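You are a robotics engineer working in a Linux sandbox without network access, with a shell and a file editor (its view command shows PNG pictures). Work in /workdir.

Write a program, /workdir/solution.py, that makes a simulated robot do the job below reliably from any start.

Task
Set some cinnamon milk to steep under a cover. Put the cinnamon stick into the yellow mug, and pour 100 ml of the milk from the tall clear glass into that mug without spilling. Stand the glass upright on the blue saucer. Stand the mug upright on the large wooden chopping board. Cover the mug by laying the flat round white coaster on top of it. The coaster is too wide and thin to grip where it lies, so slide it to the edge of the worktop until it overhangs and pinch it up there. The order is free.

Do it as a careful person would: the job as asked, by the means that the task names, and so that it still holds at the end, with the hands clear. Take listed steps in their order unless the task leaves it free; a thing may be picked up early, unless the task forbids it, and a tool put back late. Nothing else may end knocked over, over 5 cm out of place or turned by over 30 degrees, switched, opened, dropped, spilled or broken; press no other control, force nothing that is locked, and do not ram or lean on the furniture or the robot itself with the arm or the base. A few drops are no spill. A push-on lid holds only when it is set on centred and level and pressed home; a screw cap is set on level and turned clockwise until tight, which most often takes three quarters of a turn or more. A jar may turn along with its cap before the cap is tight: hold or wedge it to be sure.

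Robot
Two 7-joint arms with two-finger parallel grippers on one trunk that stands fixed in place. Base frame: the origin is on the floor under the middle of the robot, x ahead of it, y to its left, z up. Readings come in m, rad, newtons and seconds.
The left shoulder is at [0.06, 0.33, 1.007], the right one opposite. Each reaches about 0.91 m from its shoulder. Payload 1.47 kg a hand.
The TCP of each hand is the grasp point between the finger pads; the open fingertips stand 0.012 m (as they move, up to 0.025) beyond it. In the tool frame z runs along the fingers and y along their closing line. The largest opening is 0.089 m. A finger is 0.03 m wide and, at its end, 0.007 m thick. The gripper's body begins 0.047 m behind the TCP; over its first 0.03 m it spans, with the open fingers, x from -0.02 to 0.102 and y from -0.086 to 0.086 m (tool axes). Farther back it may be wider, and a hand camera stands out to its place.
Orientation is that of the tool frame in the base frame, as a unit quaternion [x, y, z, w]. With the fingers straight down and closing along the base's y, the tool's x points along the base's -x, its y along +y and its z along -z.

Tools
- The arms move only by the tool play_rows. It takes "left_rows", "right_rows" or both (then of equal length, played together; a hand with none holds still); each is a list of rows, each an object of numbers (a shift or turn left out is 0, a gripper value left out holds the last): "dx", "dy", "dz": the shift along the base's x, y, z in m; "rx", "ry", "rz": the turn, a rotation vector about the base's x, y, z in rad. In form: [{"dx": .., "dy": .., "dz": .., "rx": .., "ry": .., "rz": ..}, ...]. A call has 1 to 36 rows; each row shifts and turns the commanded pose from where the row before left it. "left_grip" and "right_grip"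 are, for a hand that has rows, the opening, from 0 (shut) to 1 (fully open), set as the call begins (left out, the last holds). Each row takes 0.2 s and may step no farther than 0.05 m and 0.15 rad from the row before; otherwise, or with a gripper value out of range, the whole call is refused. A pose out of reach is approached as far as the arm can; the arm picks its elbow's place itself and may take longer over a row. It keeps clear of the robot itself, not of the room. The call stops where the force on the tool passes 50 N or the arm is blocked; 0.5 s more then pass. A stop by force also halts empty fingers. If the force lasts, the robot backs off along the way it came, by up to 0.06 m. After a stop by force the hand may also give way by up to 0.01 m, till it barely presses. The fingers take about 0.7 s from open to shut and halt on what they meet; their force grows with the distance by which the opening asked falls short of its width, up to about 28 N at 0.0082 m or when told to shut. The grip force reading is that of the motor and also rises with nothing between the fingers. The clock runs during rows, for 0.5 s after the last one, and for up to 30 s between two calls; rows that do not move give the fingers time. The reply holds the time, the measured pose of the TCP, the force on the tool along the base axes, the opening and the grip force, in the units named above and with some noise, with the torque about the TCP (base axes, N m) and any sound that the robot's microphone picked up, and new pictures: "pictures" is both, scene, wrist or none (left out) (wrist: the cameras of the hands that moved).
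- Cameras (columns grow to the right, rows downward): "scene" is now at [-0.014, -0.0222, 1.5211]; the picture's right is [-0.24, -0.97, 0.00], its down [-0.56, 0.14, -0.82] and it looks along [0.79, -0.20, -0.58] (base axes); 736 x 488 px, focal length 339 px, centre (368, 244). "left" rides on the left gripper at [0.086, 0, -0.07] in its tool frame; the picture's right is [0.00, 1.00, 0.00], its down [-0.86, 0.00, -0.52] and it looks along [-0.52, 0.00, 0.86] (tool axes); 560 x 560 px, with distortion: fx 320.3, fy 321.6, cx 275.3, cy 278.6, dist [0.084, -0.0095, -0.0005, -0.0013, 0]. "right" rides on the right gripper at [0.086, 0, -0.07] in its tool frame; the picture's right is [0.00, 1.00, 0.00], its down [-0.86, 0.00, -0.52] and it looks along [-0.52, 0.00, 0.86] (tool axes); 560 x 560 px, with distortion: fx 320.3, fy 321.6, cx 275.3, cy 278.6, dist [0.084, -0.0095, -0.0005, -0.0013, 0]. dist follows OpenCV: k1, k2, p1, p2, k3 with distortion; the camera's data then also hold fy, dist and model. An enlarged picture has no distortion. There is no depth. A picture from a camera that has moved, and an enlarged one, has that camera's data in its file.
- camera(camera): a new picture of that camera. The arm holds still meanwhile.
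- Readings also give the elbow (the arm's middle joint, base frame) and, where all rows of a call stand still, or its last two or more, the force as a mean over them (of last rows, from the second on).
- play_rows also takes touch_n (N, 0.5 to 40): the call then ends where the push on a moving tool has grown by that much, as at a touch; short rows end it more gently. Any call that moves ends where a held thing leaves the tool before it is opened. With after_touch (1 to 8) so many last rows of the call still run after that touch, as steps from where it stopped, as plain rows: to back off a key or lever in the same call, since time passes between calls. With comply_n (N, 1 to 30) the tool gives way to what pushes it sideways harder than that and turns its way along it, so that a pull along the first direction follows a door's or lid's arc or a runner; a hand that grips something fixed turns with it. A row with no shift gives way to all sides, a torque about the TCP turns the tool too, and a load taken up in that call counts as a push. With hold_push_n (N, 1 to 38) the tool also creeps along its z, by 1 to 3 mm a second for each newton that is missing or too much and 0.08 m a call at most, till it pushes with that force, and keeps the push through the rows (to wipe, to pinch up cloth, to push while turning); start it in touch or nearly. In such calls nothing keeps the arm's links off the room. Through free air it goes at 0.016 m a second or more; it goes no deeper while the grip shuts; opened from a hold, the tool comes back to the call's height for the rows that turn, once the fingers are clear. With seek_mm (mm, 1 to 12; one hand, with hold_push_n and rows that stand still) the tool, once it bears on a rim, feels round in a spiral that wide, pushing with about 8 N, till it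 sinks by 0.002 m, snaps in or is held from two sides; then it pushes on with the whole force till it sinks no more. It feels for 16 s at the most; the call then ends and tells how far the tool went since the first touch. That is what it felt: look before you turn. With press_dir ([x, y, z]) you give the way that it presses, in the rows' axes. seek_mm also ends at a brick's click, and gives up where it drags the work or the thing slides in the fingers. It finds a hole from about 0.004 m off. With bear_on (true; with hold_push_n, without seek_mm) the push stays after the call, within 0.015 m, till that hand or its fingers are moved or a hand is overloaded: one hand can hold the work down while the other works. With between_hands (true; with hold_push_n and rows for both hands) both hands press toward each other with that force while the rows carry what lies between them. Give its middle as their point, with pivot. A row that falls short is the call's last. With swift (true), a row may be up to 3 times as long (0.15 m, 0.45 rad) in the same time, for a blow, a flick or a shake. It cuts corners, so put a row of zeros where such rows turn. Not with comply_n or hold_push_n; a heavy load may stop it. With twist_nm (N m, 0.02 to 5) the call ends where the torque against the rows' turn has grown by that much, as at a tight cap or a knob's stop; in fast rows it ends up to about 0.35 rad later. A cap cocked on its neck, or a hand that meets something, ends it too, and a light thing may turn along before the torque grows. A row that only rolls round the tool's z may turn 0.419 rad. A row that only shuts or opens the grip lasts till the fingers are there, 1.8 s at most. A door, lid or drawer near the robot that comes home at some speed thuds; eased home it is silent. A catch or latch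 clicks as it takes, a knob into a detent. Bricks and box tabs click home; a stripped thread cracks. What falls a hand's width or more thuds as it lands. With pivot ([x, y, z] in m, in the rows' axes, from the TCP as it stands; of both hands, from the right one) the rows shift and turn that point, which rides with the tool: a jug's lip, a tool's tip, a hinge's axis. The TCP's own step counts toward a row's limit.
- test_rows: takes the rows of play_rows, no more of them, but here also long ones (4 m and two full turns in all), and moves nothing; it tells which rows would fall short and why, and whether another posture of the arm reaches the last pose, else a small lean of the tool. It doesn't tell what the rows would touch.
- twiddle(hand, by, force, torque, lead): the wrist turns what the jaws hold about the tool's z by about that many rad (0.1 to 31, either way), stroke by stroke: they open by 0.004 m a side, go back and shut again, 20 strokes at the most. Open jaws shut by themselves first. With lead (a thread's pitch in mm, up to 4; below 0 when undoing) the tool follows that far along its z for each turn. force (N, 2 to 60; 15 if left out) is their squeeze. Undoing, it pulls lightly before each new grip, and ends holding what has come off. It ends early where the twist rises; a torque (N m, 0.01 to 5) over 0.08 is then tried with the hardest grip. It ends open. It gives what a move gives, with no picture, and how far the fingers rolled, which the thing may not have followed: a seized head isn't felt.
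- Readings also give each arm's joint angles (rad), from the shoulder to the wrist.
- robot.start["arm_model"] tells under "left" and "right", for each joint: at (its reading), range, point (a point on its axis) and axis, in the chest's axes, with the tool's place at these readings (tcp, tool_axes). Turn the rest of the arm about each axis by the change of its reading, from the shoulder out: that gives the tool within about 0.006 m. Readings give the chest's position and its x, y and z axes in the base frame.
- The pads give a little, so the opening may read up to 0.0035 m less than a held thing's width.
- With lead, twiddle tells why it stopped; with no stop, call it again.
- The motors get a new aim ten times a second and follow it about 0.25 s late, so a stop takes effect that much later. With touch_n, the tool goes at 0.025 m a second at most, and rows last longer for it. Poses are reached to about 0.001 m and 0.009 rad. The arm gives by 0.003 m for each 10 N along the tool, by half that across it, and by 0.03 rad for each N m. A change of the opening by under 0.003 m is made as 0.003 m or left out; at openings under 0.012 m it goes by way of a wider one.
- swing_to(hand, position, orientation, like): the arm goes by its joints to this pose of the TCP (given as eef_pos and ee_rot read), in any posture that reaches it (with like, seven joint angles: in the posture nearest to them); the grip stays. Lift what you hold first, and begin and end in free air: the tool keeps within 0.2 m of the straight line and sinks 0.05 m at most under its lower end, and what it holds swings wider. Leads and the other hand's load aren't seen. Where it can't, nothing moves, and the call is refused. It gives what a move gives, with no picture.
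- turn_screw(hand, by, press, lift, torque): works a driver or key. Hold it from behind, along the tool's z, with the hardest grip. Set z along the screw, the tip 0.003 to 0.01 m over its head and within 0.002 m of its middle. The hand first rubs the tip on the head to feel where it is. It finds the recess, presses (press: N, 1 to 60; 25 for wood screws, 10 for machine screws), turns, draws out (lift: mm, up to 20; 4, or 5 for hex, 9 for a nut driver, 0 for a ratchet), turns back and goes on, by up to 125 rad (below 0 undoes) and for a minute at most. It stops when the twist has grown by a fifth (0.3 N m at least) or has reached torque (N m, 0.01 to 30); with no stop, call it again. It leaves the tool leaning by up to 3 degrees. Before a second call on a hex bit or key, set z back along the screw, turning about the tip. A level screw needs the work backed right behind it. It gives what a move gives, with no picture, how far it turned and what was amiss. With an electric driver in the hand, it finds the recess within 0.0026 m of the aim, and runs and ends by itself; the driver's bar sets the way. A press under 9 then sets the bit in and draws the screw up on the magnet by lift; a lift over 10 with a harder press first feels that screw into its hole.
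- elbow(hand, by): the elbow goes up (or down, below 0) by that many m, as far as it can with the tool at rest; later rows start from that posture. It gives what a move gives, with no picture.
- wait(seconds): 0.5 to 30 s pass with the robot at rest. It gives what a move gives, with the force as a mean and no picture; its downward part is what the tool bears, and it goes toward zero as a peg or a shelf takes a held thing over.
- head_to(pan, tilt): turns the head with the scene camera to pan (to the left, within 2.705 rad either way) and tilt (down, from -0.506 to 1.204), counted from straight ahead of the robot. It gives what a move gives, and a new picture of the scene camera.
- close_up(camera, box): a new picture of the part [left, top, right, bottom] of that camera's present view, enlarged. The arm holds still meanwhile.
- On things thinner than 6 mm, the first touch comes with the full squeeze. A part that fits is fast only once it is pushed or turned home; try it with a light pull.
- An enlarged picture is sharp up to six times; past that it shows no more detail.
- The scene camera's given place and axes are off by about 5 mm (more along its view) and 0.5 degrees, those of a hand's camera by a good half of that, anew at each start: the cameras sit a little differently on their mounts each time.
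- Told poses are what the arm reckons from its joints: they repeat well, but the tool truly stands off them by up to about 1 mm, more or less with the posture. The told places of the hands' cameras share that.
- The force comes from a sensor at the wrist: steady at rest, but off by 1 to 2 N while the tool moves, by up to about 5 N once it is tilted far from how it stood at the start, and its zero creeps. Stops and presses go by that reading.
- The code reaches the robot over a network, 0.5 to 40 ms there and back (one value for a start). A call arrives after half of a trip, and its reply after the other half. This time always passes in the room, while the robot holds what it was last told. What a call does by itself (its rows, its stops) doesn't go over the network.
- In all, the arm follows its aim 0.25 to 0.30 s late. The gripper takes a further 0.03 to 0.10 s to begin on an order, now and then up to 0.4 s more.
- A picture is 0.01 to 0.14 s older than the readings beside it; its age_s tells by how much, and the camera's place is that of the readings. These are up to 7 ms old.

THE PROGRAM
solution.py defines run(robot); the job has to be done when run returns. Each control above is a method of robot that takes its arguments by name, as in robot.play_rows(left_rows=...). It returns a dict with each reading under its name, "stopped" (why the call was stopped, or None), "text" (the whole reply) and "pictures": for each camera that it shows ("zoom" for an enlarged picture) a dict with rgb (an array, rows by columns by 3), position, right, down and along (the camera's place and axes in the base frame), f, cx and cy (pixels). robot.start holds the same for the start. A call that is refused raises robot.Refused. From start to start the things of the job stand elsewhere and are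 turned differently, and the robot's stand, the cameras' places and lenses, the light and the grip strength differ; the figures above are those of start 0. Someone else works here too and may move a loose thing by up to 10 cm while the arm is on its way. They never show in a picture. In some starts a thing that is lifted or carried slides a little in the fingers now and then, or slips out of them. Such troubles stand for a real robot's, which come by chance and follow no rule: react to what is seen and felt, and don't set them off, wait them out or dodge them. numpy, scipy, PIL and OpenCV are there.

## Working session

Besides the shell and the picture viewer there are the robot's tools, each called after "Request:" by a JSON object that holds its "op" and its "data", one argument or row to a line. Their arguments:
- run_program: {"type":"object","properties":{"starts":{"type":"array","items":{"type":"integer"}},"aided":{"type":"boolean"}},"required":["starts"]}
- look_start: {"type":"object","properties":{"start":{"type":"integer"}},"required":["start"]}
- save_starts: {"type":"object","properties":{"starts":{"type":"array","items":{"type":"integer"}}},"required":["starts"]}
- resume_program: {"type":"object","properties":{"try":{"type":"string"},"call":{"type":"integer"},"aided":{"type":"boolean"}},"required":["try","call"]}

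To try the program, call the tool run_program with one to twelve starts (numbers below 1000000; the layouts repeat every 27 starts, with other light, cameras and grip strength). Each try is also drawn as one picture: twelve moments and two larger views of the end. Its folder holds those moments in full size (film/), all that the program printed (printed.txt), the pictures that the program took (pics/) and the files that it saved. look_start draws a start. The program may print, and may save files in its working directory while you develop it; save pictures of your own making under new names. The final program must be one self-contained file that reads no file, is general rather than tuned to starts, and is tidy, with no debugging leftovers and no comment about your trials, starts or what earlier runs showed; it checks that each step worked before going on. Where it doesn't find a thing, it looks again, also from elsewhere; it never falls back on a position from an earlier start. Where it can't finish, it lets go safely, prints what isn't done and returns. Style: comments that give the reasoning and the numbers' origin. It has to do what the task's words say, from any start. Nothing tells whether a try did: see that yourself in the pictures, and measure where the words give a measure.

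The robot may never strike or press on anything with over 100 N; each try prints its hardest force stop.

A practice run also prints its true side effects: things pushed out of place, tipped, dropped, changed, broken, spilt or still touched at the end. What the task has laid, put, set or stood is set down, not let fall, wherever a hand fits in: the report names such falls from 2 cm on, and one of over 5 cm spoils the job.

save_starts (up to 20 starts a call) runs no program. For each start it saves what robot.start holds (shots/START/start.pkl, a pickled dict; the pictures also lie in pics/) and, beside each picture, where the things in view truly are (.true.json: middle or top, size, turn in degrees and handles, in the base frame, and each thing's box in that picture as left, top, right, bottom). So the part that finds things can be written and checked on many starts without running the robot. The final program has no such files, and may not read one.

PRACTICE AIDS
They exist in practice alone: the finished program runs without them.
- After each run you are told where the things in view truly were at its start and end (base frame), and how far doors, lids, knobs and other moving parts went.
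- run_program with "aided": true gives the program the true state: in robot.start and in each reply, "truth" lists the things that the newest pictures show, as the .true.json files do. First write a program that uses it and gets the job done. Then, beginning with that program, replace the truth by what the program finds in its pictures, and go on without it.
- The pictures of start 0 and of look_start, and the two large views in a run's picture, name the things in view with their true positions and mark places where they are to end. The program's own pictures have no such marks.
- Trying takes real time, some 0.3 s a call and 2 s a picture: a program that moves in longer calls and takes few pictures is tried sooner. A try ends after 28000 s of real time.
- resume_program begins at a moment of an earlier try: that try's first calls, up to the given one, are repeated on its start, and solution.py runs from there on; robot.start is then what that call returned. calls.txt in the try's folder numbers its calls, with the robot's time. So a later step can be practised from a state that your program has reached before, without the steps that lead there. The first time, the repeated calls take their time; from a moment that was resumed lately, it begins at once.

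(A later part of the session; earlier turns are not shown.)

```bash
cd /workdir; cat src/e3_fit.py src/e4_eyes.py
```

```text
# ---------------------------------------------------------------------------------------------
# Fitting outlines to the fingers and to what they hold; these views are in the tool's frame
# ---------------------------------------------------------------------------------------------

def search_grid(score, start, reaches, rounds, count=7):
    """The parameters that score highest, by ever finer grids; score also gets the grid's pitch."""
    best, reaches = np.array(start, float), np.array(reaches, float)
    unit = np.stack(np.meshgrid(*[np.linspace(-1, 1, count if reach else 1) for reach in reaches]), -1)
    for _ in range(rounds):
        trials = best + unit.reshape(-1, len(best)) * reaches
        values = score(trials, 2 * reaches[0] / (count - 1))
        best, reaches = trials[np.argmax(values)], reaches * 3 / (count - 1)
    return best, float(values.max())


def camera_shift(view):
    """How far a hand's camera is off its told place, from the outline of its open fingers.

    The view is in the tool's frame. Returns the shift and how well the outline fits, up to 1.
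    """
    # The corners of one finger as the camera sees them: along its back, over the tip, down the pad.
    corners = np.array([(0.015, 0.0062, -0.002), (0.015, 0.0062, 0.012), (0.015, 0.0010, 0.012),
                        (0.012, 0.0, 0.012), (-0.013, 0.0, 0.012), (-0.015, 0.0, 0.010),
                        (-0.015, 0.0, -0.020)]) + (0, OPEN / 2, 0)
    shares = np.linspace(0.15, 0.85, 8)[:, None]
    lines = np.array([corners[i] + shares * (corners[i + 1] - corners[i]) for i in (0, 1, 3, 5)])
    lines = np.concatenate([lines, lines[:, ::-1] * (1, -1, 1)])
    way = np.gradient(view.project(lines), axis=1)
    outward = (way[..., ::-1] * (-1, 1) / np.linalg.norm(way, axis=-1, keepdims=True)).reshape(-1, 2)
    grey = view.rgb.mean(-1)
    # Anything well lighter than the black fingers counts alike as background.
    light = ramp(grey, *(np.percentile(grey, 90) * np.array([0.2, 0.5])))

    def score(shifts, pitch):
        pixels = view.project(lines.reshape(-1, 3) - (shifts @ view.axes)[:, None])
        blur = max(1.0, 0.5 * pitch * view.focal[0] / 0.11)
        smooth = cv2.GaussianBlur(light, (0, 0), blur)
        return (view.sample(smooth, pixels + blur * outward) - view.sample(smooth, pixels - blur * outward)).mean(1)

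    shift, value = search_grid(score, np.zeros(3), np.full(3, 0.012), 8)
    return shift, value / 0.6


def snap(view, channel, outline, start, step):
    """The parameters that lay an outline on the nearest steps of a channel, and the share that fits.

    The channel rises by "step" or more toward the outline's right, as one walks along it.
    """
    channel, best = cv2.GaussianBlur(channel, (0, 0), 1.0), np.array(start, float)
    for reach in (12, 6, 3):
        pixels = view.project(outline(best))
        way = np.gradient(pixels, axis=-2)
        across = (way[..., ::-1] * (-1, 1) / np.linalg.norm(way, axis=-1, keepdims=True)).reshape(-1, 2)
        pixels, offsets = pixels.reshape(-1, 2), np.linspace(-reach, reach, 8 * reach + 1)
        probes = pixels[:, None] + offsets[:, None] * across[:, None]
        rises = view.sample(channel, probes + 1.5 * across[:, None]) - view.sample(channel, probes - 1.5 * across[:, None])
        targets = probes[np.arange(len(probes)), rises.argmax(1)]
        weights = ramp(rises.max(1), 0.3 * step, step) * view.shows(targets)

        def misses(trial):
            return ((view.project(outline(trial)).reshape(-1, 2) - targets) * across).sum(1)

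        best = least_squares(lambda trial: weights * misses(trial), best, loss="cauchy", f_scale=reach / 3, x_scale="jac").x
    return best, float(np.mean(weights * (np.abs(misses(best)) < 1.5)))


def best_line(view, lines, labels):
    """Of closely spaced lines, the label of the one that an edge runs along, and the match, up to 1."""
    # Milk differs most from the board and the mug in the blue channel.
    slopes = edges(np.log(view.rgb[..., 2] + 12), view.clear > 0, 0.008)
    pixels = view.project(lines)
    way = np.gradient(pixels, axis=1)
    way = way[..., ::-1] / np.linalg.norm(way, axis=-1, keepdims=True)
    slopes = view.sample(slopes, pixels)
    match = (((slopes ** 2).sum(-1) - 2 * (slopes * way).sum(-1) ** 2) * view.shows(pixels)).mean(1)
    near = np.abs(np.arange(len(match)) - np.argmax(match)) < 20
    weight = np.maximum(match - 0.7 * match.max(), 0) * near
    return float(np.average(labels, weights=weight + 1e-12)), float(match.max())


def seat_in_fingers(view, name, grip):
    """A held vessel's grip as its rim shows it, and how much of the rim fits, up to 1.

    The view is in the tool's frame. Between flat pads a thing can only shift along them and turn
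    about their closing line.
    """
    radius, height = (MUG_INNER, MUG_HEIGHT) if name == "mug" else (GLASS_LIP, GLASS_HEIGHT)
    centre = grip.foot + grip.frame[:, 2] * height
    ring = circle(1.0, 0.0, 80) @ grip.frame.T

    def rim(trials, size=radius):
        return size * ring @ np.swapaxes(turn(trials[..., 3:] * (0, 1, 0)), -1, -2) + centre + trials[..., None, :3]

    # The mug's rim is a yellow line; the glass's mirrors the dark gripper. Neither is 25 px wide.
    if name == "mug":
        channel = np.minimum(np.minimum(view.rgb[..., 0], view.rgb[..., 1]) - view.rgb[..., 2], 70)
    else:
        channel = -view.rgb.mean(-1)
    line = ramp(cv2.morphologyEx(cv2.GaussianBlur(channel, (0, 0), 1.0), cv2.MORPH_TOPHAT, np.ones((25, 25))), 10, 60)

    def score(trials, pitch):
        pixels = view.project(rim(trials, radius + 0.001))
        blur = max(3.0, 0.4 * pitch * view.focal[0] / 0.09)
        return (view.sample(cv2.GaussianBlur(line, (0, 0), blur), pixels) * view.shows(pixels)).mean(1)

    starts = [np.zeros(4)] + [search_grid(score, np.zeros(4), (reach, 0, reach, 10 * reach), 4, 11)[0]
                              for reach in (0.008, 0.045)]
    best, share = max((snap(view, channel, rim, start, 20) for start in starts), key=lambda fit: fit[1])
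    tilt = best[3]
    if name == "glass":
        # The rim's facets leave the tilt unsure by 3 degrees; the near edge of the foot settles it.
        tilts = tilt + np.arange(-6, 6, 0.1) * DEG
        foot = (circle(GLASS_SOLE, -height, 80)[24:57] @ grip.frame.T) @ np.swapaxes(turn(np.outer(tilts, (0, 1, 0))), 1, 2)
        found, match = best_line(view, foot + centre + best[:3], tilts)
        tilt = found if match > 0.38 else tilt if abs(tilt) > 3.5 * DEG else 0.0
    frame = turn((0, tilt, 0)) @ grip.frame
    return grip._replace(foot=centre + best[:3] - frame[:, 2] * height, frame=frame), share


def bore(z):
    return np.interp(z, (GLASS_FLOOR, GLASS_HEIGHT), GLASS_BORE)


def volume_under(level, tilt):
    """The glass's content up to a level surface that crosses its axis at a height, summed in slices."""
    z = np.linspace(GLASS_FLOOR, GLASS_HEIGHT, 400)
    cut = np.clip((z - level) / (bore(z) * max(np.tan(tilt), 1e-3)), -1, 1)
    return 1e6 * (GLASS_HEIGHT - GLASS_FLOOR) * np.mean(bore(z) ** 2 * (np.arccos(cut) - cut * np.sqrt(1 - cut ** 2)))


def volume_kept(tilt):
    """What stays in the tipped glass, level with its lip."""
    return volume_under(GLASS_HEIGHT - GLASS_BORE[1] * np.tan(tilt), tilt)


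def tilt_that_keeps(volume):
    tilts = np.linspace(MOST_TILT, 0.0, 177)
    return float(np.interp(volume, [volume_kept(tilt) for tilt in tilts], tilts))


def milk_in_glass(view, grip, up):
    """The volume in the held glass, and how well the far edge of the milk shows.

    The view and the upward direction are in the tool's frame.
    """
    lean = up @ grip.frame
    tilt = np.arccos(min(lean[2], 1.0))
    around = np.linspace(-75 * DEG, 75 * DEG, 60) + 0.5 * np.arctan2(-lean[1], 0.2 - lean[0])
    rise = -(lean[0] * np.cos(around) + lean[1] * np.sin(around)) / lean[2]
    levels = np.arange(0.0, GLASS_HEIGHT - 0.005 - GLASS_BORE[1] * np.tan(tilt), 0.0002)
    z = levels[:, None]
    for _ in range(3):
        z = levels[:, None] + bore(z) * rise
    edge = np.stack([bore(z) * np.cos(around), bore(z) * np.sin(around), np.maximum(z, GLASS_FLOOR)], -1)
    level, match = best_line(view, edge @ grip.frame.T + grip.foot, levels)
    return volume_under(level, tilt), match


# ---------------------------------------------------------------------------------------------
# Looking
# ---------------------------------------------------------------------------------------------

# "doubt" is how far off the place that was seen may be.
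Sighting = namedtuple("Sighting", "thing score doubt")


class Eyes:
    """Takes pictures and keeps the scene up to date with them."""

    def __init__(self, body):
        self.body, self.mounts, self.doubts = body, {}, {}
        self.shifts = {hand: (0.0, np.zeros(3)) for hand in HANDS}     # best fit so far, its shift
        pictures = body.readings["pictures"]
        for hand in HANDS:
            place, frame = body.pose(hand)
            self.mounts[hand] = {axis: pictures[hand][axis] @ frame for axis in ("right", "down", "along")}
            self.mounts[hand]["position"] = (pictures[hand]["position"] - place) @ frame
        self.scene = self.find_worktop(pictures["scene"])

    def find_worktop(self, picture):
        """The head sees the worktop's white front face, so the outline is that face's lower edge."""
        for pan in (0.0, 0.7, -0.7, None):
            facing, edge, length = front_edge(View(picture), TOP - TOP_THICKNESS,
                                              Patch((0.5, 0.0), 0.0, (0.5, 0.9), 0.005),
                                              np.arange(-70, 71) * DEG)
            trace("edge", facing / DEG, edge, length)
            if length > 0.3:
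                return Scene(facing, edge)
            if pan is not None:
                picture = self.body.call("head_to", pan=pan, tilt=0.8)["pictures"]["scene"]
        raise Trouble("the worktop's edge is not to be seen")

    # ----- taking pictures -----

    def calibrated(self, hand):
        return self.shifts[hand][0] > 0.5

    def hand_views(self, hand):
        """A new picture of a hand's camera, as views in the base's frame and in the tool's."""
        picture, width = self.body.picture(hand), self.body.width(hand)
        mounted = {**picture, **self.mounts[hand]}
        if width > OPEN - 0.002 and self.shifts[hand][0] < 0.7:
            shift, fit = camera_shift(View(mounted))
            trace("shift", hand, shift, fit)
            if fit > max(self.shifts[hand][0], 0.4):
                self.shifts[hand] = fit, shift
        view, near = View(picture, self.shifts[hand][1]), View(mounted, self.shifts[hand][1])
        # The gripper's white body fills the picture from 37 degrees under its middle.
        near.clear[int(near.centre[1] + near.focal[1] * np.tan(37 * DEG)):] = 0
        view.clear = near.clear.copy()
        for side in (-1, 1):
            view.clear *= 1 - near.silhouette(np.array(
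                [(x, side * (width / 2 + out), fingertip(width) + z) for x in (-0.017, 0.017)
                 for out, z in ((0.0, 0.001), (0.008, 0.001), (0.0, -0.07), (0.035, -0.07))]))
        view.error = (0.001 if self.calibrated(hand) else 0.005), 0.006
        return view, near

    def head_views(self, patch):
        """The head's picture toward a patch of the worktop, whole and enlarged."""
        way = patch.middle + UP * TOP - HEAD
        tilt = min(np.arctan2(-way[2], flat(way)), 1.2)
        whole = View(self.body.call("head_to", pan=bearing(way), tilt=tilt)["pictures"]["scene"])
        pixels = whole.project(patch.points[::5, ::5] + UP * (TOP + 0.04)).reshape(-1, 2)
        box = np.clip([pixels.min(0), pixels.max(0)], 0, whole.rgb.shape[1::-1]).astype(int)
        enlarged = self.body.call("close_up", camera="scene", box=box.ravel().tolist())["pictures"]["zoom"]
        return whole, View(enlarged)

    # ----- reading them -----

    def sight(self, view, name, middle, half_sizes, finder=None):
        """The best candidate for a thing on a patch of the worktop, or None if there is none to believe."""
        scene, finder = self.scene, finder or FINDERS[name]
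        patch, known = Patch(middle, scene.facing, half_sizes, finder.cell), scene.things.get(name)
        # Nothing rests with its middle before the edge, or could be reached 0.52 behind it.
        handicap = 1.0 * (np.abs(patch.points @ scene.inward - scene.edge - 0.255) > 0.265)
        if known:
            handicap += 0.08 * ramp(np.linalg.norm(patch.points - at_height(known.foot, 0), axis=-1), 0, 0.1)
        # The height at which to look follows from the place that is found, and that from the height.
        z = known.foot[2] if known else TOP
        for _ in range(3):
            place, yaw, score = finder.find(view, patch, z, handicap, known and known.yaw)
            looked, z = z, scene.ground(name, place) if score > finder.least else TOP
            if abs(z - looked) < 0.001:
                break
        way = at_height(place, looked + finder.height) - view.position
        distance = np.linalg.norm(way)
        doubt = (view.error[0] + view.error[1] * distance) * distance / max(-way[2], 1e-3)
        trace("  sight", name, score, doubt, place, looked)
        if score < finder.least:
            return None
        unmoved = known and flat(place - known.foot) < finder.slack
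        return Sighting(known if unmoved else Thing(at_height(place, z), yaw), score, doubt)

    def sight_near(self, view, name, finder=None):
        """Someone may have moved a thing by 0.10 since it was last seen."""
        reach = 0.11 + (0.25 if name == "board" else 0.08)
        return self.sight(view, name, self.scene.things[name].foot, (reach, reach), finder)

    def adopt(self, name, sighting):
        """Take a sighting over, unless it only agrees with a much sharper one. Returns the change."""
        known, doubt = self.scene.things.get(name), self.doubts.get(name, 1.0)
        change = flat(sighting.thing.foot - known.foot) if known else 1.0
        if sighting.doubt > 1.5 * doubt and change < 1.5 * (sighting.doubt + doubt):
            return 0.0
        self.scene.things[name], self.doubts[name] = sighting.thing, sighting.doubt
        return change

    def expect(self, name, thing):
        """Note where the robot itself has put a thing, until a look tells better."""
        self.scene.things[name], self.doubts[name] = thing, 0.01

    def take_in(self, view, names, anywhere=()):
        """Update the things that clearly show in a hand's view, and return their names.

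        Those listed as "anywhere" are looked for all over the view, the others near their places.
        """
        scene, seen = self.scene, set()
        for name in names:
            if name in anywhere:
                aim = view.position + view.axes[2] * (TOP - view.position[2]) / view.axes[2, 2]
                sighting = self.sight(view, name, aim + scene.inward * (0.24 - scene.depth(aim)),
                                      (0.45, 0.6) if name == "board" else (0.33, 0.4))
            elif view.shows(view.project(scene.things[name].foot[None] + UP * FINDERS[name].height)):
                sighting = self.sight_near(view, name)
            else:
                continue
            if sighting and sighting.score > FINDERS[name].least + 0.08 and sighting.doubt < 0.02:
                self.adopt(name, sighting)
                seen.add(name)
        if "mug" in seen and stick_shows_in(view, scene.things["mug"].foot):
            scene.spice()
            seen.add("stick")
        if "coaster" in seen and scene.covered():
            seen |= {"mug"}
        return seen

    def refine_edge(self, view, near):
        """From over the worktop, its outline is the top's own edge, and sharper than the head saw it."""
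        scene = self.scene
        if scene.depth(view.position) > 0.02:
            patch = Patch(near - scene.inward * scene.depth(near), scene.facing, (0.03, 0.22), 0.002)
            _, edge, length = front_edge(view, TOP, patch, [scene.facing])
            trace("  edge", edge, length)
            if length > 0.06:
                scene.edge = edge

    # ----- what the job asks for -----

    def survey(self):
        """Look along the whole worktop with the head. Returns the names of the things that are seen."""
        scene, best = self.scene, {}
        for aside in (-0.6, -0.2, 0.2, 0.6):
            middle = scene.inward * (scene.edge + 0.22) + scene.leftward * aside
            whole, enlarged = self.head_views(Patch(middle, scene.facing, (0.28, 0.29), 0.01))
            for name in FINDERS:
                sighting = (self.sight(whole, name, middle, (0.3, 0.55)) if name == "board"
                            else self.sight(enlarged, name, middle, (0.3, 0.3)))
                if sighting and (name not in best or sighting.score > best[name].score):
                    best[name] = sighting
        for name, sighting in best.items():
            if name != "stick" or not scene.spiced:
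                self.adopt(name, sighting)
        return set(best)

    def look_round(self, hand, wanted=()):
        """Take in all that an empty hand's camera shows; the wanted things may be anywhere."""
        view, _ = self.hand_views(hand)
        return self.take_in(view, [name for name in FINDERS if name in wanted or name in self.scene.things], wanted)

    def look_at(self, hand, name, held=None):
        """Look for a thing near its place, with the head if the hand's camera does not show it.

        Returns by how much its place has changed, or None if neither camera shows it. "held" is
        the name of what the hand holds and the grip on it.
        """
        scene, finder = self.scene, FINDERS[name]
        view, near = self.hand_views(hand)
        if not held:
            self.take_in(view, [other for other in scene.things if other != name])
        elif held[0] == "mug" or name == "saucer":
            # The mug hides what is behind it; so does the glass, as far up as milk may stand.
            radius, height = (MUG_RADIUS, MUG_HEIGHT) if held[0] == "mug" else (GLASS_RADIUS, 0.075)
            hull = np.vstack([circle(radius, 0.0, 16), circle(radius + 0.002, height, 16)])
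            view.clear *= 1 - near.silhouette(hull @ held[1].frame.T + held[1].foot)
            finder = SAUCER_GLIMPSE if name == "saucer" else finder
        sighting = self.sight_near(view, name, finder)
        if name == "coaster":
            self.refine_edge(view, scene.things[name].foot)
        if not sighting:
            reach = 0.36 if name == "board" else 0.19
            sighting = self.sight_near(self.head_views(Patch(scene.things[name].foot, 0.0, (reach, reach), 0.01))[1], name)
        change = sighting and self.adopt(name, sighting)
        if name == "mug" and not held and stick_shows_in(view, scene.things["mug"].foot):
            scene.spice()
        return change

    def seat(self, hand, name, grip):
        """How a held vessel sits in the fingers, or None if its rim does not show; and the view."""
        _, near = self.hand_views(hand)
        seated, share = seat_in_fingers(near, name, grip)
        trace("  seat", name, share, (seated.foot - grip.foot) @ grip.frame, turn_between(grip.frame, seated.frame)[1] / DEG)
        return seated if share > 0.3 else None, near
```

```bash
cd /workdir; cat src/f_body.py; sed -n 1,260p src/g_job.py
```

```text
# ---------------------------------------------------------------------------------------------
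# Driving the robot
# ---------------------------------------------------------------------------------------------

# The most that a row of 0.2 s shifts and turns; the robot allows 0.05 m and 0.15 rad.
BRISK, CAREFUL = (0.04, 0.14), (0.022, 0.08)


class Body:
    """The robot's controls, with its newest readings kept."""

    def __init__(self, robot):
        self.robot, self.readings = robot, robot.start
        self.arms = {hand: Arm(robot.start, hand) for hand in HANDS}
        self.trail = []             # the legs gone through since a thing was last gripped

    def call(self, control, **arguments):
        try:
            reply = getattr(self.robot, control)(**arguments)
        except self.robot.Refused as refusal:
            raise Trouble(f"{control} was refused: {refusal}") from refusal
        if "left_eef_pos" in reply:
            self.readings = reply
        return reply

    def pose(self, hand):
        return (np.array(self.readings[hand + "_eef_pos"]),
                Rotation.from_quat(self.readings[hand + "_ee_rot"]).as_matrix())

    def joints(self, hand):
        return np.array(self.readings[hand + "_joint angles"])

    def width(self, hand):
        return self.readings[hand + "_gripper_width"]

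    def play(self, hand, steps, **extras):
        """Play rows of (shift, turn), 36 to a call. Returns why they stopped, or None."""
        rows = [dict(zip(("dx", "dy", "dz", "rx", "ry", "rz"), map(float, step))) for step in steps]
        for first in range(0, len(rows), 36):
            reply = self.call("play_rows", **{hand + "_rows": rows[first:first + 36]}, **extras)
            if reply["stopped"]:
                return reply["stopped"]
        return None

    def steps_through(self, hand, legs, pace, eased):
        place, frame = self.pose(hand)
        steps = []
        for leg in legs:
            whole = np.r_[leg.place - place, turn_between(frame, leg.frame)]
            size = max(np.linalg.norm(whole[:3]) / pace[0], np.linalg.norm(whole[3:]) / pace[1])
            # An eased leg follows half a cosine, whose top speed is pi / 2 times its mean.
            marks = np.linspace(0, 1, int(size * (np.pi / 2 if eased else 1)) + 2)
            steps += list(np.outer(np.diff((1 - np.cos(np.pi * marks)) / 2 if eased else marks), whole))
            place, frame = leg.place, leg.frame
        return steps

    def move(self, hand, legs, pace=BRISK, eased=True):
        """Go through the legs and make sure of having arrived."""
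        # The arm trails its aim by 0.3 s, so a still row lets the last reading catch up.
        stopped = self.play(hand, self.steps_through(hand, legs, pace, eased) + [np.zeros(6)])
        place, frame = self.pose(hand)
        if stopped:
            raise Trouble(f"the {hand} arm was stopped: {stopped}")
        if (np.linalg.norm(place - legs[-1].place) > 0.006
                or np.linalg.norm(turn_between(frame, legs[-1].frame)) > 3 * DEG):
            raise Trouble(f"the {hand} arm fell short")
        self.trail += legs

    def feel(self, hand, legs, force, step=0.005):
        """Creep through the legs until the force on the tool changes. Returns whether it did."""
        stopped = self.play(hand, self.steps_through(hand, legs, (step, 0.04), False), touch_n=force)
        if stopped and "as much as was asked" not in stopped:
            raise Trouble(f"the {hand} arm was stopped: {stopped}")
        return bool(stopped)

    def shifted(self, hand, shift):
        place, frame = self.pose(hand)
        return Leg(place + shift, frame, self.width(hand))

    def grip(self, hand, opening):
        """Set the jaws and return their width once they have come to rest."""
        self.play(hand, np.zeros((5, 6)), **{hand + "_grip": float(np.clip(opening / OPEN, 0, 1))})
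        return self.width(hand)

    def swing(self, hand, joints):
        """Go to a posture, in pieces short enough that the robot keeps to the line that was checked."""
        start = self.joints(hand)
        pieces = int(np.abs(joints - start).max() / 1.4) + 1
        for posture in np.linspace(start, joints, pieces + 1)[1:]:
            place, frame, _, _ = self.arms[hand].forward(posture[None])
            reply = self.call("swing_to", hand=hand, position=place[0].tolist(), like=posture.tolist(),
                              orientation=Rotation.from_matrix(frame[0]).as_quat().tolist())
            if reply["stopped"]:
                raise Trouble(f"the {hand} arm was stopped: {reply['stopped']}")

    def picture(self, camera):
        return self.call("camera", camera=camera)["pictures"][camera]


# ---------------------------------------------------------------------------------------------
# The job
# ---------------------------------------------------------------------------------------------

# What a hand holds, with the choices that have been made for it.
Held = namedtuple("Held", "name hand choice")


class Job:
    def __init__(self, robot):
        self.body = Body(robot)
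        self.eyes = Eyes(self.body)
        self.scene = self.eyes.scene
        self.moves = Moves(self.scene, self.body.arms)
        self.busy = set(HANDS)      # the arms that are not parked
        self.held = None
        self.filled = None          # the milk that the glass held at first
        self.dosed = 0.0            # how much of it is in the mug
        self.lead = -0.5 * DEG      # how much further than to the level of its lip the glass is tipped

    # ----- getting about -----

    def planner(self, hand):
        arms, other = self.body.arms, HANDS[1 - HANDS.index(hand)]
        resting = robot_obstacles(arms, hand, parked(arms[other], other, self.scene))
        return Planner(hand, arms[hand], {**self.scene.obstacles(), **resting})

    def plans(self, stages, breadth, hands=HANDS):
        """Plans for a whole step, by either arm from any posture, best first."""
        return sorted((plan for hand in hands for plan in
                       self.planner(hand).search(stages, self.body.joints(hand), {}, True, breadth)),
                      key=lambda plan: plan.cost)

    def onward(self, hand, stages, choice):
        """The legs and choices of the next stage, such that the later ones can follow from it."""
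        for breadth in (20, 120):
            plans = self.planner(hand).search(stages, self.body.joints(hand), choice, False, breadth)
            if plans:
                return plans[0].stages[0]
        raise Trouble(f"the {hand} arm has no clear way on from where it is")

    def way_to(self, hand, joints):
        """Postures through which an arm can swing clear to the given one, or None."""
        planner, start = self.planner(hand), self.body.joints(hand)
        rest = parked(self.body.arms[hand], hand, self.scene)
        # Besides the straight way: with the shoulder raised halfway, and by the parked posture.
        raised = (start + joints) / 2 - (0, 0.5, 0, 0, 0, 0, 0)
        folded = np.r_[(start[0] + joints[0]) / 2, rest[1:]]
        for way in ([joints], [raised, joints], [folded, joints], [rest, joints]):
            if all(planner.swing_clearance(a, b[None], OPEN)[0] > 0.015 for a, b in zip([start] + way, way)):
                return way
        return None

    def park(self, hands=HANDS):
        for hand in hands:
            if hand in self.busy:
                rest = parked(self.body.arms[hand], hand, self.scene)
                for posture in self.way_to(hand, rest) or [rest]:
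                    self.body.swing(hand, posture)
                self.busy.discard(hand)

    def begin(self, stages, hands=HANDS):
        """Swing the best-placed arm to where a step begins, with the other one parked."""
        for breadth in (30, 150):
            for plan in self.plans(stages, breadth, hands):
                way = self.way_to(plan.hand, plan.first)
                if way:
                    self.park([hand for hand in HANDS if hand != plan.hand])
                    self.busy.add(plan.hand)
                    self.body.grip(plan.hand, plan.stages[0][0][0].width)
                    for posture in way:
                        self.body.swing(plan.hand, posture)
                    trace("begin", plan.hand, plan.cost, plan.first, len(way))
                    return plan.hand
        raise NoWay("neither arm has a clear way")

    # ----- looking about -----

    def look_out(self, point, wanted=(), hands=HANDS):
        """Look down at a point with a hand's camera. Returns the names of the things that show."""
        try:
            return self.eyes.look_round(self.begin([partial(self.moves.look_out, point)], hands), wanted)
        except NoWay:
            return set()

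    def survey(self):
        """Find everything afresh: with the head, then from close above, then along the whole worktop."""
        scene = self.scene
        self.park()
        glimpsed = self.eyes.survey()
        wanted = set(FINDERS) - (glimpsed & {"board"}) - ({"stick"} if scene.spiced else set())
        # Over the open worktop each hand's camera also gets a clear sight of its own fingers.
        middle = np.mean([scene.things[name].foot for name in glimpsed] or [UP], axis=0)
        for hand in HANDS:
            for depth in (0.28, 0.36):
                if not self.eyes.calibrated(hand):
                    wanted -= self.look_out(middle + scene.inward * (depth - scene.depth(middle)), wanted, [hand])
        for name in FINDERS:
            if name in wanted and name in scene.things:
                wanted -= self.look_out(scene.things[name].foot, wanted)
        for along in (0.15, -0.15, 0.45, -0.45, 0.7, -0.7):
            for depth in (0.12, 0.32):
                if wanted - glimpsed:
                    wanted -= self.look_out(scene.inward * (scene.edge + depth) + scene.leftward * along, wanted)
        for name in wanted - glimpsed:
            print(f"The {name} is not to be seen.")
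            scene.things.pop(name, None)

    def find(self, hand, name):
        """Look at a thing that has to be there. Returns by how much its place has changed."""
        change = self.eyes.look_at(hand, name)
        if change is None:
            raise Trouble(f"the {name} is not where it was")
        return change

    def moved(self, hand, name):
        """Whether what the held thing is brought to has moved; the hand may well hide it."""
        return (self.eyes.look_at(hand, name, (self.held.name, self.held.choice["grip"])) or 0.0) > 0.02

    # ----- taking hold -----

    def reach(self, name, stages):
        """Do a step's first stage, which ends just before a thing, and see that it is still there."""
        hand = self.begin(stages)
        self.eyes.look_round(hand)
        for _ in range(3):
            legs, choice = self.onward(hand, stages, {})
            self.body.move(hand, legs)
            if self.find(hand, name) < 0.02:
                return hand, choice
        raise Trouble(f"the {name} does not stay where it is seen")

    def close_on(self, hand, name, choice):
        # The full squeeze comes 0.0082 under a thing's width. Asking for no less than that keeps
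        # the jaws from shoving the thing about, should it slip from between them.
        found = self.body.grip(hand, WIDTHS[name] - 0.011)
        trace("grip", name, found, self.body.readings[hand + "_finger_force"])
        if abs(found - WIDTHS[name] + 0.001) > 0.0045:
            raise Trouble(f"the jaws shut to {found:.3f} m, which is not the {name}")
        self.held = Held(name, hand, choice)
        self.body.trail = [self.body.shifted(hand, 0)]

    def still_held(self):
        name, hand, _ = self.held
        if abs(self.body.width(hand) - WIDTHS[name] + 0.001) > 0.0045:
            self.held = None
            raise Trouble(f"the {name} has slipped out of the fingers")

    def let_go(self, hand, opening):
        self.body.grip(hand, opening)
        self.held = None

    # ----- the mug and the glass -----

    def regard(self, hand, name, choice):
        """See how the held vessel sits in the fingers now."""
        self.still_held()
        seen, _ = self.eyes.seat(hand, name, choice["grip"])
        grip, (place, frame) = seen or choice["grip"], self.body.pose(hand)
        choice = {**choice, "grip": grip, "seen": bool(seen), "foot": place + frame @ grip.foot,
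                  "azimuth": bearing(frame @ grip.frame[:, 0])}
        self.held = Held(name, hand, choice)
        return choice

    def secure(self, hand, name, choice):
        """As regard, but a vessel that has slid far is not taken any further."""
        choice = self.regard(hand, name, choice)
        slide, twist = slip(choice["first grip"], choice["grip"])
        if not choice["seen"] or slide > 0.016 or twist > 7 * DEG:
            raise Trouble(f"the {name} has slid in the fingers")
        return choice

    def pick_vessel(self, name, later):
        take = partial(self.moves.take_vessel, name)
        hand, choice = self.reach(name, [partial(self.moves.reach_vessel, name), take] + later)
        (before, around), choice = self.onward(hand, [take] + later, choice)
        self.body.move(hand, [before])
        if self.body.feel(hand, [around], 6.0):
            raise Trouble(f"the fingers met something on their way round the {name}")
        self.body.move(hand, [around])
        self.close_on(hand, name, choice)
        choice = self.regard(hand, name, choice)
        choice["first grip"] = choice["grip"]
        self.body.move(hand, [self.body.shifted(hand, UP * 0.02)], CAREFUL)
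        return hand, self.secure(hand, name, choice)

    def convey(self, hand, name, stages, choice, check):
        """Carry a vessel through a stage, all but its last leg, and stop to look at any jolt.

        A vessel that slips lands and drags, which changes the force by about its weight, 3 N.
        """
        for _ in range(6):
            legs, planned = self.onward(hand, stages, choice)
            jolted = self.body.feel(hand, legs[:-1], 2.8)
            trace("convey", name, jolted, self.body.readings["time_s"], self.body.readings[hand + "_force"], self.body.readings[hand + "_finger_force"])
            if not jolted:
                return check(hand, name, planned), planned["foot"]
            self.body.call("wait", seconds=1.0)
            choice = check(hand, name, choice)
        raise Trouble(f"the {name} keeps meeting something")

    def stand(self, hand, name, spot, choice):
        """Lower the held vessel onto a spot, let go, withdraw, and see that it stands there."""
        axes = turn(UP * choice["azimuth"])
        over, under = (carrying(choice["grip"], spot + UP * rise, axes, 0) for rise in (0.012, -0.012))
        self.body.feel(hand, [over], 2.8)
        if not self.body.feel(hand, [under], 2.5, 0.0015):
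            raise Trouble(f"the {name} met nothing to stand on")
        trace("stood", name, self.body.pose(hand)[0] - under.place - UP * 0.012, self.body.readings[hand + "_force"])
        self.eyes.expect(name, Thing(spot, choice["azimuth"] + choice["handle"]))
        self.let_go(hand, OPEN)
        legs, _ = self.onward(hand, [partial(self.moves.leave_vessel, name)],
                              {**choice, "leg": self.body.shifted(hand, 0)})
        self.body.move(hand, legs[:1], CAREFUL)
        self.body.move(hand, [self.body.shifted(hand, UP * 0.04)])
        self.find(hand, name)
        self.body.move(hand, legs[1:])

    def put_stages(self, name, spots):
        return [partial(self.moves.put_vessel, name, spots), partial(self.moves.leave_vessel, name)]

    def deliver(self, hand, name, spots, base, choice):
        """Take the held vessel to the best of the spots on a base, which may have been moved meanwhile."""
        for _ in range(3):
            choice, aim = self.convey(hand, name, self.put_stages(name, spots()), choice, self.secure)
            if not self.moved(hand, base):
                spot = min((spot for spot, _ in spots()), key=lambda spot: flat(spot - aim))
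                return self.stand(hand, name, spot, choice)
        raise Trouble(f"the {base} does not stay where it is seen")

    def mug_to_board(self):
        hand, choice = self.pick_vessel("mug", self.put_stages("mug", self.moves.board_spots()))
        self.deliver(hand, "mug", self.moves.board_spots, "board", choice)

    def glass_to_saucer(self):
        hand, choice = self.pick_vessel("glass", self.put_stages("glass", self.moves.saucer_spots()))
        self.deliver(hand, "glass", self.moves.saucer_spots, "saucer", choice)

    # ----- pouring -----

    def tip(self, hand, choice, end, knee=MOST_TILT):
        """Turn the glass about its lip: 12 degrees a second, but 3.5 beyond a knee, where milk runs."""
        start = np.arccos(min(1.0, (self.body.pose(hand)[1] @ choice["grip"].frame)[2, 2]))
        tilts = np.r_[np.arange(0.0, knee, 2.5 * DEG), np.arange(knee, MOST_TILT, 0.7 * DEG)]
        tilts = tilts[(tilts > min(start, end)) & (tilts < max(start, end))]
        # Going back is done twice as fast, which cuts the stream off cleanly.
        tilts = np.r_[tilts if end > start else tilts[::-2], end]
        self.body.move(hand, [self.moves.tipped(choice, tilt) for tilt in tilts], CAREFUL, eased=False)

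    def gauge(self, hand, choice, tilts, knee=MOST_TILT):
        """The milk in the glass as seen at several tilts, or None if its surface never shows."""
        volumes = []
        for tilt in tilts:
            self.tip(hand, choice, tilt, knee)
            self.body.call("wait", seconds=1.0)
            self.still_held()
            grip, view = self.eyes.seat(hand, "glass", choice["grip"])
            if not grip or np.any(slip(choice["grip"], grip) > np.array([0.008, 6 * DEG])):
                raise Trouble("the glass has slid in the fingers")
            volume, match = milk_in_glass(view, grip, self.body.pose(hand)[1][2])
```

```bash
cd /workdir; sed -n 260,520p src/g_job.py; cat dev/logger.py; cat dev/vis.py
```

```text
            volume, match = milk_in_glass(view, grip, self.body.pose(hand)[1][2])
            trace("gauge", tilt / DEG, volume, match)
            if match > 0.35:
                volumes.append(volume)
        return float(np.median(volumes)) if volumes else None

    def pour(self, hand, choice):
        """Tip the glass until what is to stay in it stands level with its lip, then see what did stay.

        Milk needs about a degree of head to run, so the first pour falls short and the next makes up.
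        """
        tilts = np.array([0.0, 15.0, 30.0]) * DEG
        volume = self.gauge(hand, choice, tilts)
        if volume is None:
            raise Trouble("the milk's surface does not show")
        self.filled = self.filled or volume
        self.dosed = self.filled - volume
        for _ in range(4):
            if self.poured():
                return
            tilt = min(tilt_that_keeps(self.filled - DOSE - 1) + self.lead, MOST_TILT)
            knee = tilt_that_keeps(volume) - 8 * DEG
            self.tip(hand, choice, tilt, knee)
            self.body.call("wait", seconds=4.0)
            left = self.gauge(hand, choice, tilts[::-1], knee)
            # With the surface hidden or misread, the tilt itself is the best measure there is.
            if left is None or abs(tilt - tilt_that_keeps(left) - DEG) > 5 * DEG:
                left = min(volume, volume_kept(tilt - 1.4 * DEG))
            self.lead = max(tilt - tilt_that_keeps(left), self.lead + 0.4 * DEG)
            self.dosed, volume = self.filled - left, left
            trace("poured", tilt / DEG, self.dosed, self.lead / DEG)

    def poured(self):
        return self.filled is not None and self.dosed > min(DOSE - 3, self.filled - 10)

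    def pour_milk(self):
        later = [self.moves.bring_glass, self.moves.tip_glass] + self.put_stages("glass", self.moves.saucer_spots())
        hand, choice = self.pick_vessel("glass", later)
        for _ in range(3):
            choice, _ = self.convey(hand, "glass", later, choice, self.secure)
            if not self.moved(hand, "mug"):
                break
        else:
            raise Trouble("the mug does not stay where it is seen")
        try:
            self.pour(hand, choice)
        finally:
            if self.held:
                self.tip(hand, choice, 0.0)
        self.deliver(hand, "glass", self.moves.saucer_spots, "saucer", self.secure(hand, "glass", choice))

    # ----- the stick -----

    def stick_to_mug(self):
        stages = [self.moves.reach_stick, self.moves.take_stick, self.moves.bring_stick, self.moves.put_stick]
        hand, choice = self.reach("stick", stages)
        (over, down, lifted, raised), choice = self.onward(hand, stages[1:], choice)
        self.body.move(hand, [over, down._replace(place=down.place + UP * 0.008)])
        if not self.body.feel(hand, [down._replace(place=down.place - UP * 0.006)], 3.0, 0.0012):
            raise Trouble("the fingertips did not meet the worktop beside the stick")
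        trace("stick touch", self.body.pose(hand)[0] - down.place, self.body.readings[hand + "_force"])
        self.body.move(hand, [self.body.shifted(hand, UP * 0.0015)])
        self.close_on(hand, "stick", choice)
        self.body.move(hand, [lifted, raised])
        for _ in range(3):
            self.still_held()
            legs, choice = self.onward(hand, stages[2:], choice)
            self.body.move(hand, legs)
            self.still_held()
            if not self.moved(hand, "mug"):
                break
        else:
            raise Trouble("the mug does not stay where it is seen")
        (over, inside, out, high), choice = self.onward(hand, stages[3:], choice)
        self.body.move(hand, [over])
        touched = self.body.feel(hand, [inside], 2.5)
        trace("stick in", touched, self.body.pose(hand)[0] - inside.place, self.body.readings[hand + "_force"])
        if touched and self.body.pose(hand)[0][2] > inside.place[2] + 0.025:
            raise Trouble("the stick met something on its way into the mug")
        self.let_go(hand, STICK_WIDTH + 0.007)
        del self.scene.things["stick"]
        self.body.move(hand, [out], CAREFUL)
        self.eyes.look_round(hand)
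        self.body.move(hand, [high])
        if not self.scene.spiced:
            self.look_out(self.scene.things["mug"].foot)
        if not self.scene.spiced:
            raise Trouble("the stick does not show in the mug")

    # ----- the coaster -----

    def cover_stages(self):
        return [self.moves.reach_overhang, self.moves.pinch_coaster, self.moves.bring_coaster,
                self.moves.lay_coaster]

    def overhang_places(self):
        """Places along the edge from which the coaster can be pinched and laid on, with their costs."""
        scene, coaster, places = self.scene, self.scene.things["coaster"], []
        for aside in (0.0, 0.04, -0.04, 0.09, -0.09, 0.15, -0.15):
            along = coaster.foot @ scene.leftward + aside
            scene.things["coaster"] = Thing(scene.overhang(along), 0.0)
            places += [(along, plan.cost + 4 * abs(aside)) for plan in self.plans(self.cover_stages(), 12)[:1]]
        scene.things["coaster"] = coaster
        return places

    def overhangs(self):
        """Whether the lower finger has 0.008 of room between the worktop and where it is to pinch."""
        return self.scene.covered() or self.scene.depth(self.scene.things["coaster"].foot) < PINCH_RADIUS - 0.008

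    def slide_coaster(self):
        stages = [self.moves.reach_coaster, partial(self.moves.slide_coaster, self.overhang_places())]
        hand, choice = self.reach("coaster", stages)
        (over, down, drawn, off, high), choice = self.onward(hand, stages[1:], choice)
        self.body.move(hand, [over])
        if not self.body.feel(hand, [down._replace(place=down.place - UP * 0.004)], 3.0, 0.0012):
            raise Trouble("the fingertips did not meet the coaster")
        trace("press", self.body.pose(hand)[0] - down.place, self.body.readings[hand + "_force"])
        # The rubber tips grip the coaster better than it grips the worktop, at any push.
        slide = self.body.shifted(hand, at_height(drawn.place - down.place, 0.0))
        stopped = self.body.play(hand, self.body.steps_through(hand, [slide], (0.01, 0.1), True),
                                 hold_push_n=6.0, press_dir=[0, 0, -1])
        trace("drawn", stopped, self.body.pose(hand)[0] - drawn.place, self.body.readings[hand + "_force"])
        self.eyes.expect("coaster", Thing(choice["foot"], 0.0))
        self.body.move(hand, [self.body.shifted(hand, off.place - drawn.place), high])
        self.look_out(choice["foot"] + self.scene.inward * 0.03)

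    def cover_mug(self):
        stages = self.cover_stages()
        hand, choice = self.reach("coaster", stages)
        if not self.overhangs():
            raise Trouble("the coaster no longer overhangs")
        (before, around, lifted), choice = self.onward(hand, stages[1:], choice)
        self.body.move(hand, [before])
        if self.body.feel(hand, [around], 3.0, 0.004):
            raise Trouble("the fingers met something on their way round the coaster")
        self.body.move(hand, [around])
        self.close_on(hand, "coaster", choice)
        self.body.move(hand, [lifted], CAREFUL)
        for _ in range(3):
            self.still_held()
            place, frame = self.body.pose(hand)
            legs, choice = self.onward(hand, stages[2:], {**choice, "foot": place + frame @ choice["grip"].foot})
            self.body.move(hand, legs, CAREFUL)
            self.still_held()
            if not self.moved(hand, "mug"):
                break
        else:
            raise Trouble("the mug does not stay where it is seen")
        (over, laid, back, high), choice = self.onward(hand, stages[3:], choice)
        self.body.move(hand, [over], CAREFUL)
        touched = self.body.feel(hand, [laid._replace(place=laid.place - UP * 0.004)], 2.0, 0.0012)
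        trace("laid", touched, self.body.pose(hand)[0] - laid.place, self.body.readings[hand + "_force"])
        if not touched:
            raise Trouble("the coaster did not meet the mug's rim")
        self.let_go(hand, 0.025)
        self.eyes.expect("coaster", Thing(self.scene.things["mug"].foot + UP * MUG_HEIGHT, 0.0))
        self.body.move(hand, [back], CAREFUL)
        self.body.move(hand, [high])

    # ----- the whole -----

    def put_down(self):
        """Stand a held vessel on the nearest free spot; take the stick or the coaster back."""
        self.still_held()
        name, hand, choice = self.held
        if name in SIDE_GRIPS:
            choice = self.regard(hand, name, choice)
            stages = self.put_stages(name, self.scene.free_spots(name, choice["foot"]))
            choice, spot = self.convey(hand, name, stages, choice, self.regard)
            self.stand(hand, name, spot, choice)
        else:
            origin, *trail = self.body.trail
            self.body.move(hand, trail[::-1] + [origin._replace(place=origin.place + UP * 0.015)], CAREFUL)
            self.body.feel(hand, [origin], 2.5, 0.0015)
            self.let_go(hand, PINCH_OPENING)

    def clear_hands(self):
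        """Put down what is held, then take the hands back and up, out of whatever they may be round."""
        for _ in range(3):
            try:
                if self.held:
                    self.put_down()
            except Trouble as trouble:
                print(f"Trouble: {trouble}.")
        if self.held:
            self.body.feel(self.held.hand, [self.body.shifted(self.held.hand, -UP * 0.25)], 3.0, 0.003)
            self.let_go(self.held.hand, OPEN)
        for hand in self.busy:
            place, frame = self.body.pose(hand)
            if place[2] < HIGH - 0.02:
                wide = self.body.width(hand) > 0.05
                self.body.grip(hand, OPEN if wide else max(self.body.width(hand), 0.025))
                # Level fingers may lie under something; steep ones have nothing over them.
                back = place + (UP * 0.01 - at_height(frame[:, 2], 0) * STAND_OFF if wide or frame[2, 2] > -0.2
                                else UP * 0.05)
                self.body.move(hand, [Leg(back, frame, OPEN), self.moves.overhead(hand, back, frame, OPEN)], CAREFUL)

    def undone(self):
        """What the job still lacks, in words, by the step that would mend it."""
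        scene, things = self.scene, self.scene.things

        def on(upper, lower, reach):
            return upper in things and lower in things and flat(things[upper].foot - things[lower].foot) < reach

        done = {"the mug is not on the board": "mug" in things and scene.on_board(things["mug"].foot, MUG_RADIUS + 0.03),
                "the milk is not poured": self.poured(),
                "the glass is not on the saucer": on("glass", "saucer", 0.014),
                "the stick is not in the mug": scene.spiced,
                "the mug is not covered": on("coaster", "mug", 0.015)}
        return [words for words, holds in done.items() if not holds]

    def next_steps(self):
        """The steps that may come next and whose things are there, best first."""
        undone, steps = " ".join(self.undone()), []
        if not self.scene.covered():
            steps += [(self.mug_to_board, {"mug", "board", "glass"})] * ("board" in undone)
            steps += [(self.pour_milk, {"glass", "mug", "saucer"})] * ("milk" in undone)
            steps += [(self.stick_to_mug, {"stick", "mug"})] * ("stick" in undone)
        steps.insert(len(steps) if "milk" in undone else 0, (self.glass_to_saucer, {"glass", "saucer"})) if "glass" in undone else None
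        if undone == "the mug is not covered" and "coaster" in self.scene.things:
            steps += [(self.cover_mug, {"mug"})] * self.overhangs()
            steps += [(self.slide_coaster, {"mug"})] * (not self.scene.covered())
        return [step for step, needs in steps if needs <= set(self.scene.things)]

    def advance(self):
        """Do the first step for which there is a way. Returns whether there was one."""
        for step in self.next_steps():
            try:
                trace("STEP", step.__name__, self.body.readings["time_s"])
                step()
                return True
            except NoWay as trouble:
                print(f"Trouble: {trouble}.")
        return False

    def do(self):
        surveyed = False
        for _ in range(24):
            try:
                if surveyed and self.advance():
                    surveyed = "stale"
                elif surveyed is True:
                    break
                else:
                    self.clear_hands()
                    self.survey()
                    surveyed = True
            except Trouble as trouble:
                print(f"Trouble: {trouble}.")
                trace("TROUBLE", trouble, self.body.readings["time_s"])
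                surveyed = False
        self.clear_hands()
        self.park()
        print("Not done: " + "; ".join(self.undone()) + "." if self.undone() else
              f"Done: about {self.dosed:.0f} ml of milk steep with the stick under the coaster.")


def run(robot):
    Job(robot).do()


# ---- development only: log every picture with the program's state, and the truth if aided
import pickle, traceback, time as _time
NAMES={'board':'large chopping board','mug':'yellow mug','glass':'tall glass','saucer':'saucer','coaster':'coaster','stick':'cinnamon stick'}
_call=Body.call; _job=[]
def _logged(s,control,**kw):
    r=_call(s,control,**kw)
    for cam,p in (r.get('pictures') or {}).items():
        pic=dict(p); pic['rgb']=cv2.imencode('.png',p['rgb'])[1]; j=_job[0] if _job else None
        st=[f.name for f in traceback.extract_stack()]
        rec=dict(tag=[n for n in st if n in('look_round','look_at','seat','survey','find_worktop')][-1],stack=st[st.index('run')+1:-2],cam=cam,pic=pic,truth=r.get('truth'),time=s.readings['time_s'],
                 poses={h:s.pose(h) for h in HANDS},widths={h:s.width(h) for h in HANDS},joints={h:s.joints(h) for h in HANDS})
        if j: rec.update(prior={n:tuple(t) for n,t in j.scene.things.items()},edge=(j.scene.facing,j.scene.edge),shifts=dict(j.eyes.shifts),doubts=dict(j.eyes.doubts),
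                         name=j.held and j.held.name,grip=j.held and tuple(j.held.choice['grip']))
        with open('looks.pkl','ab') as f: pickle.dump(rec,f)
        _logged.n+=1; trace('PIC',_logged.n,cam,'/'.join(rec['stack'][2:]),'t=%.1f'%rec['time'])
    return r
_logged.n=0; Body.call=_logged
def run(robot):
    j=Job(robot); _job.append(j); j.do()
    trace('END',j.body.readings['time_s'],'cpu',_time.process_time(),{n:np.round(t.foot,4).tolist() for n,t in j.scene.things.items()})
import sys,pickle,glob,time,numpy as np
import os
files=['a_head.py','b_geometry.py','c_plan.py','d_moves.py']+sorted(f for f in os.listdir('/workdir/src') if f.startswith('e') and f.endswith('.py'))
for f in files: exec(compile(open('/workdir/src/'+f).read(),'/workdir/src/'+f,'exec'))
np.set_printoptions(precision=4,suppress=True,linewidth=170)
def trace(*a): pass
NAMES={'board':'large chopping board','mug':'yellow mug','glass':'tall glass','saucer':'saucer','coaster':'coaster','stick':'cinnamon stick'}
def true_things(truth):
    out={}
    for t in truth or []:
        for n,k in NAMES.items():
            if t['name']==k:
                y=np.radians(t['yaw'])
                if n=='board': c=at_height(t.get('top',t.get('centre')),TOP)
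                else:
                    c=np.array(t['centre'],float); c[2]-=t['size'][2]/2
                    if n=='mug': c-=0.0175*heading(y)
                out[n]=Thing(c,y)
    return out
def looks(pattern,tags=None,name=None):
    for f in sorted(glob.glob('/workdir/runs/'+pattern+'/looks.pkl')):
        with open(f,'rb') as h:
            i=0
            while True:
                try: r=pickle.load(h)
                except EOFError: break
                i+=1
                if (tags and r['tag'] not in tags) or (name and r.get('name')!=name): continue
                r['pic']['rgb']=cv2.imdecode(r['pic']['rgb'],1); r['run']=f.split('/')[-2]; r['id']=r['run'].replace('_start','_')+':%d'%i; r['T']=true_things(r['truth'])
                yield r
def sheet(ims,cols,H,out='/workdir/v/a.png',labels=None):
    o=[]
    for i,im in enumerate(ims):
        im=np.clip(im,0,255).astype(np.uint8)
        if im.ndim==2: im=np.dstack([im]*3)
        s=H/im.shape[0]; im=np.ascontiguousarray(cv2.resize(im,(int(im.shape[1]*s),H),interpolation=cv2.INTER_AREA if s<1 else cv2.INTER_CUBIC)[...,::-1])
        if labels: cv2.putText(im,str(labels[i]),(3,12),0,0.4,(0,0,0),3);cv2.putText(im,str(labels[i]),(3,12),0,0.4,(0,255,255),1)
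        o.append(im)
    rows=[np.hstack(o[i:i+cols]) for i in range(0,len(o),cols)]; W=max(r.shape[1] for r in rows)
    cv2.imwrite(out,np.vstack([np.pad(r,((0,0),(0,W-r.shape[1]),(0,0))) for r in rows]))
L=pickle.load(open('/workdir/dev/layouts.pkl','rb'))
def true_scene(s):
    T=true_things(L[s%27].values()); b=T['board']; sc=Scene(b.yaw,b.foot@heading(b.yaw)-0.25); return sc,T
```

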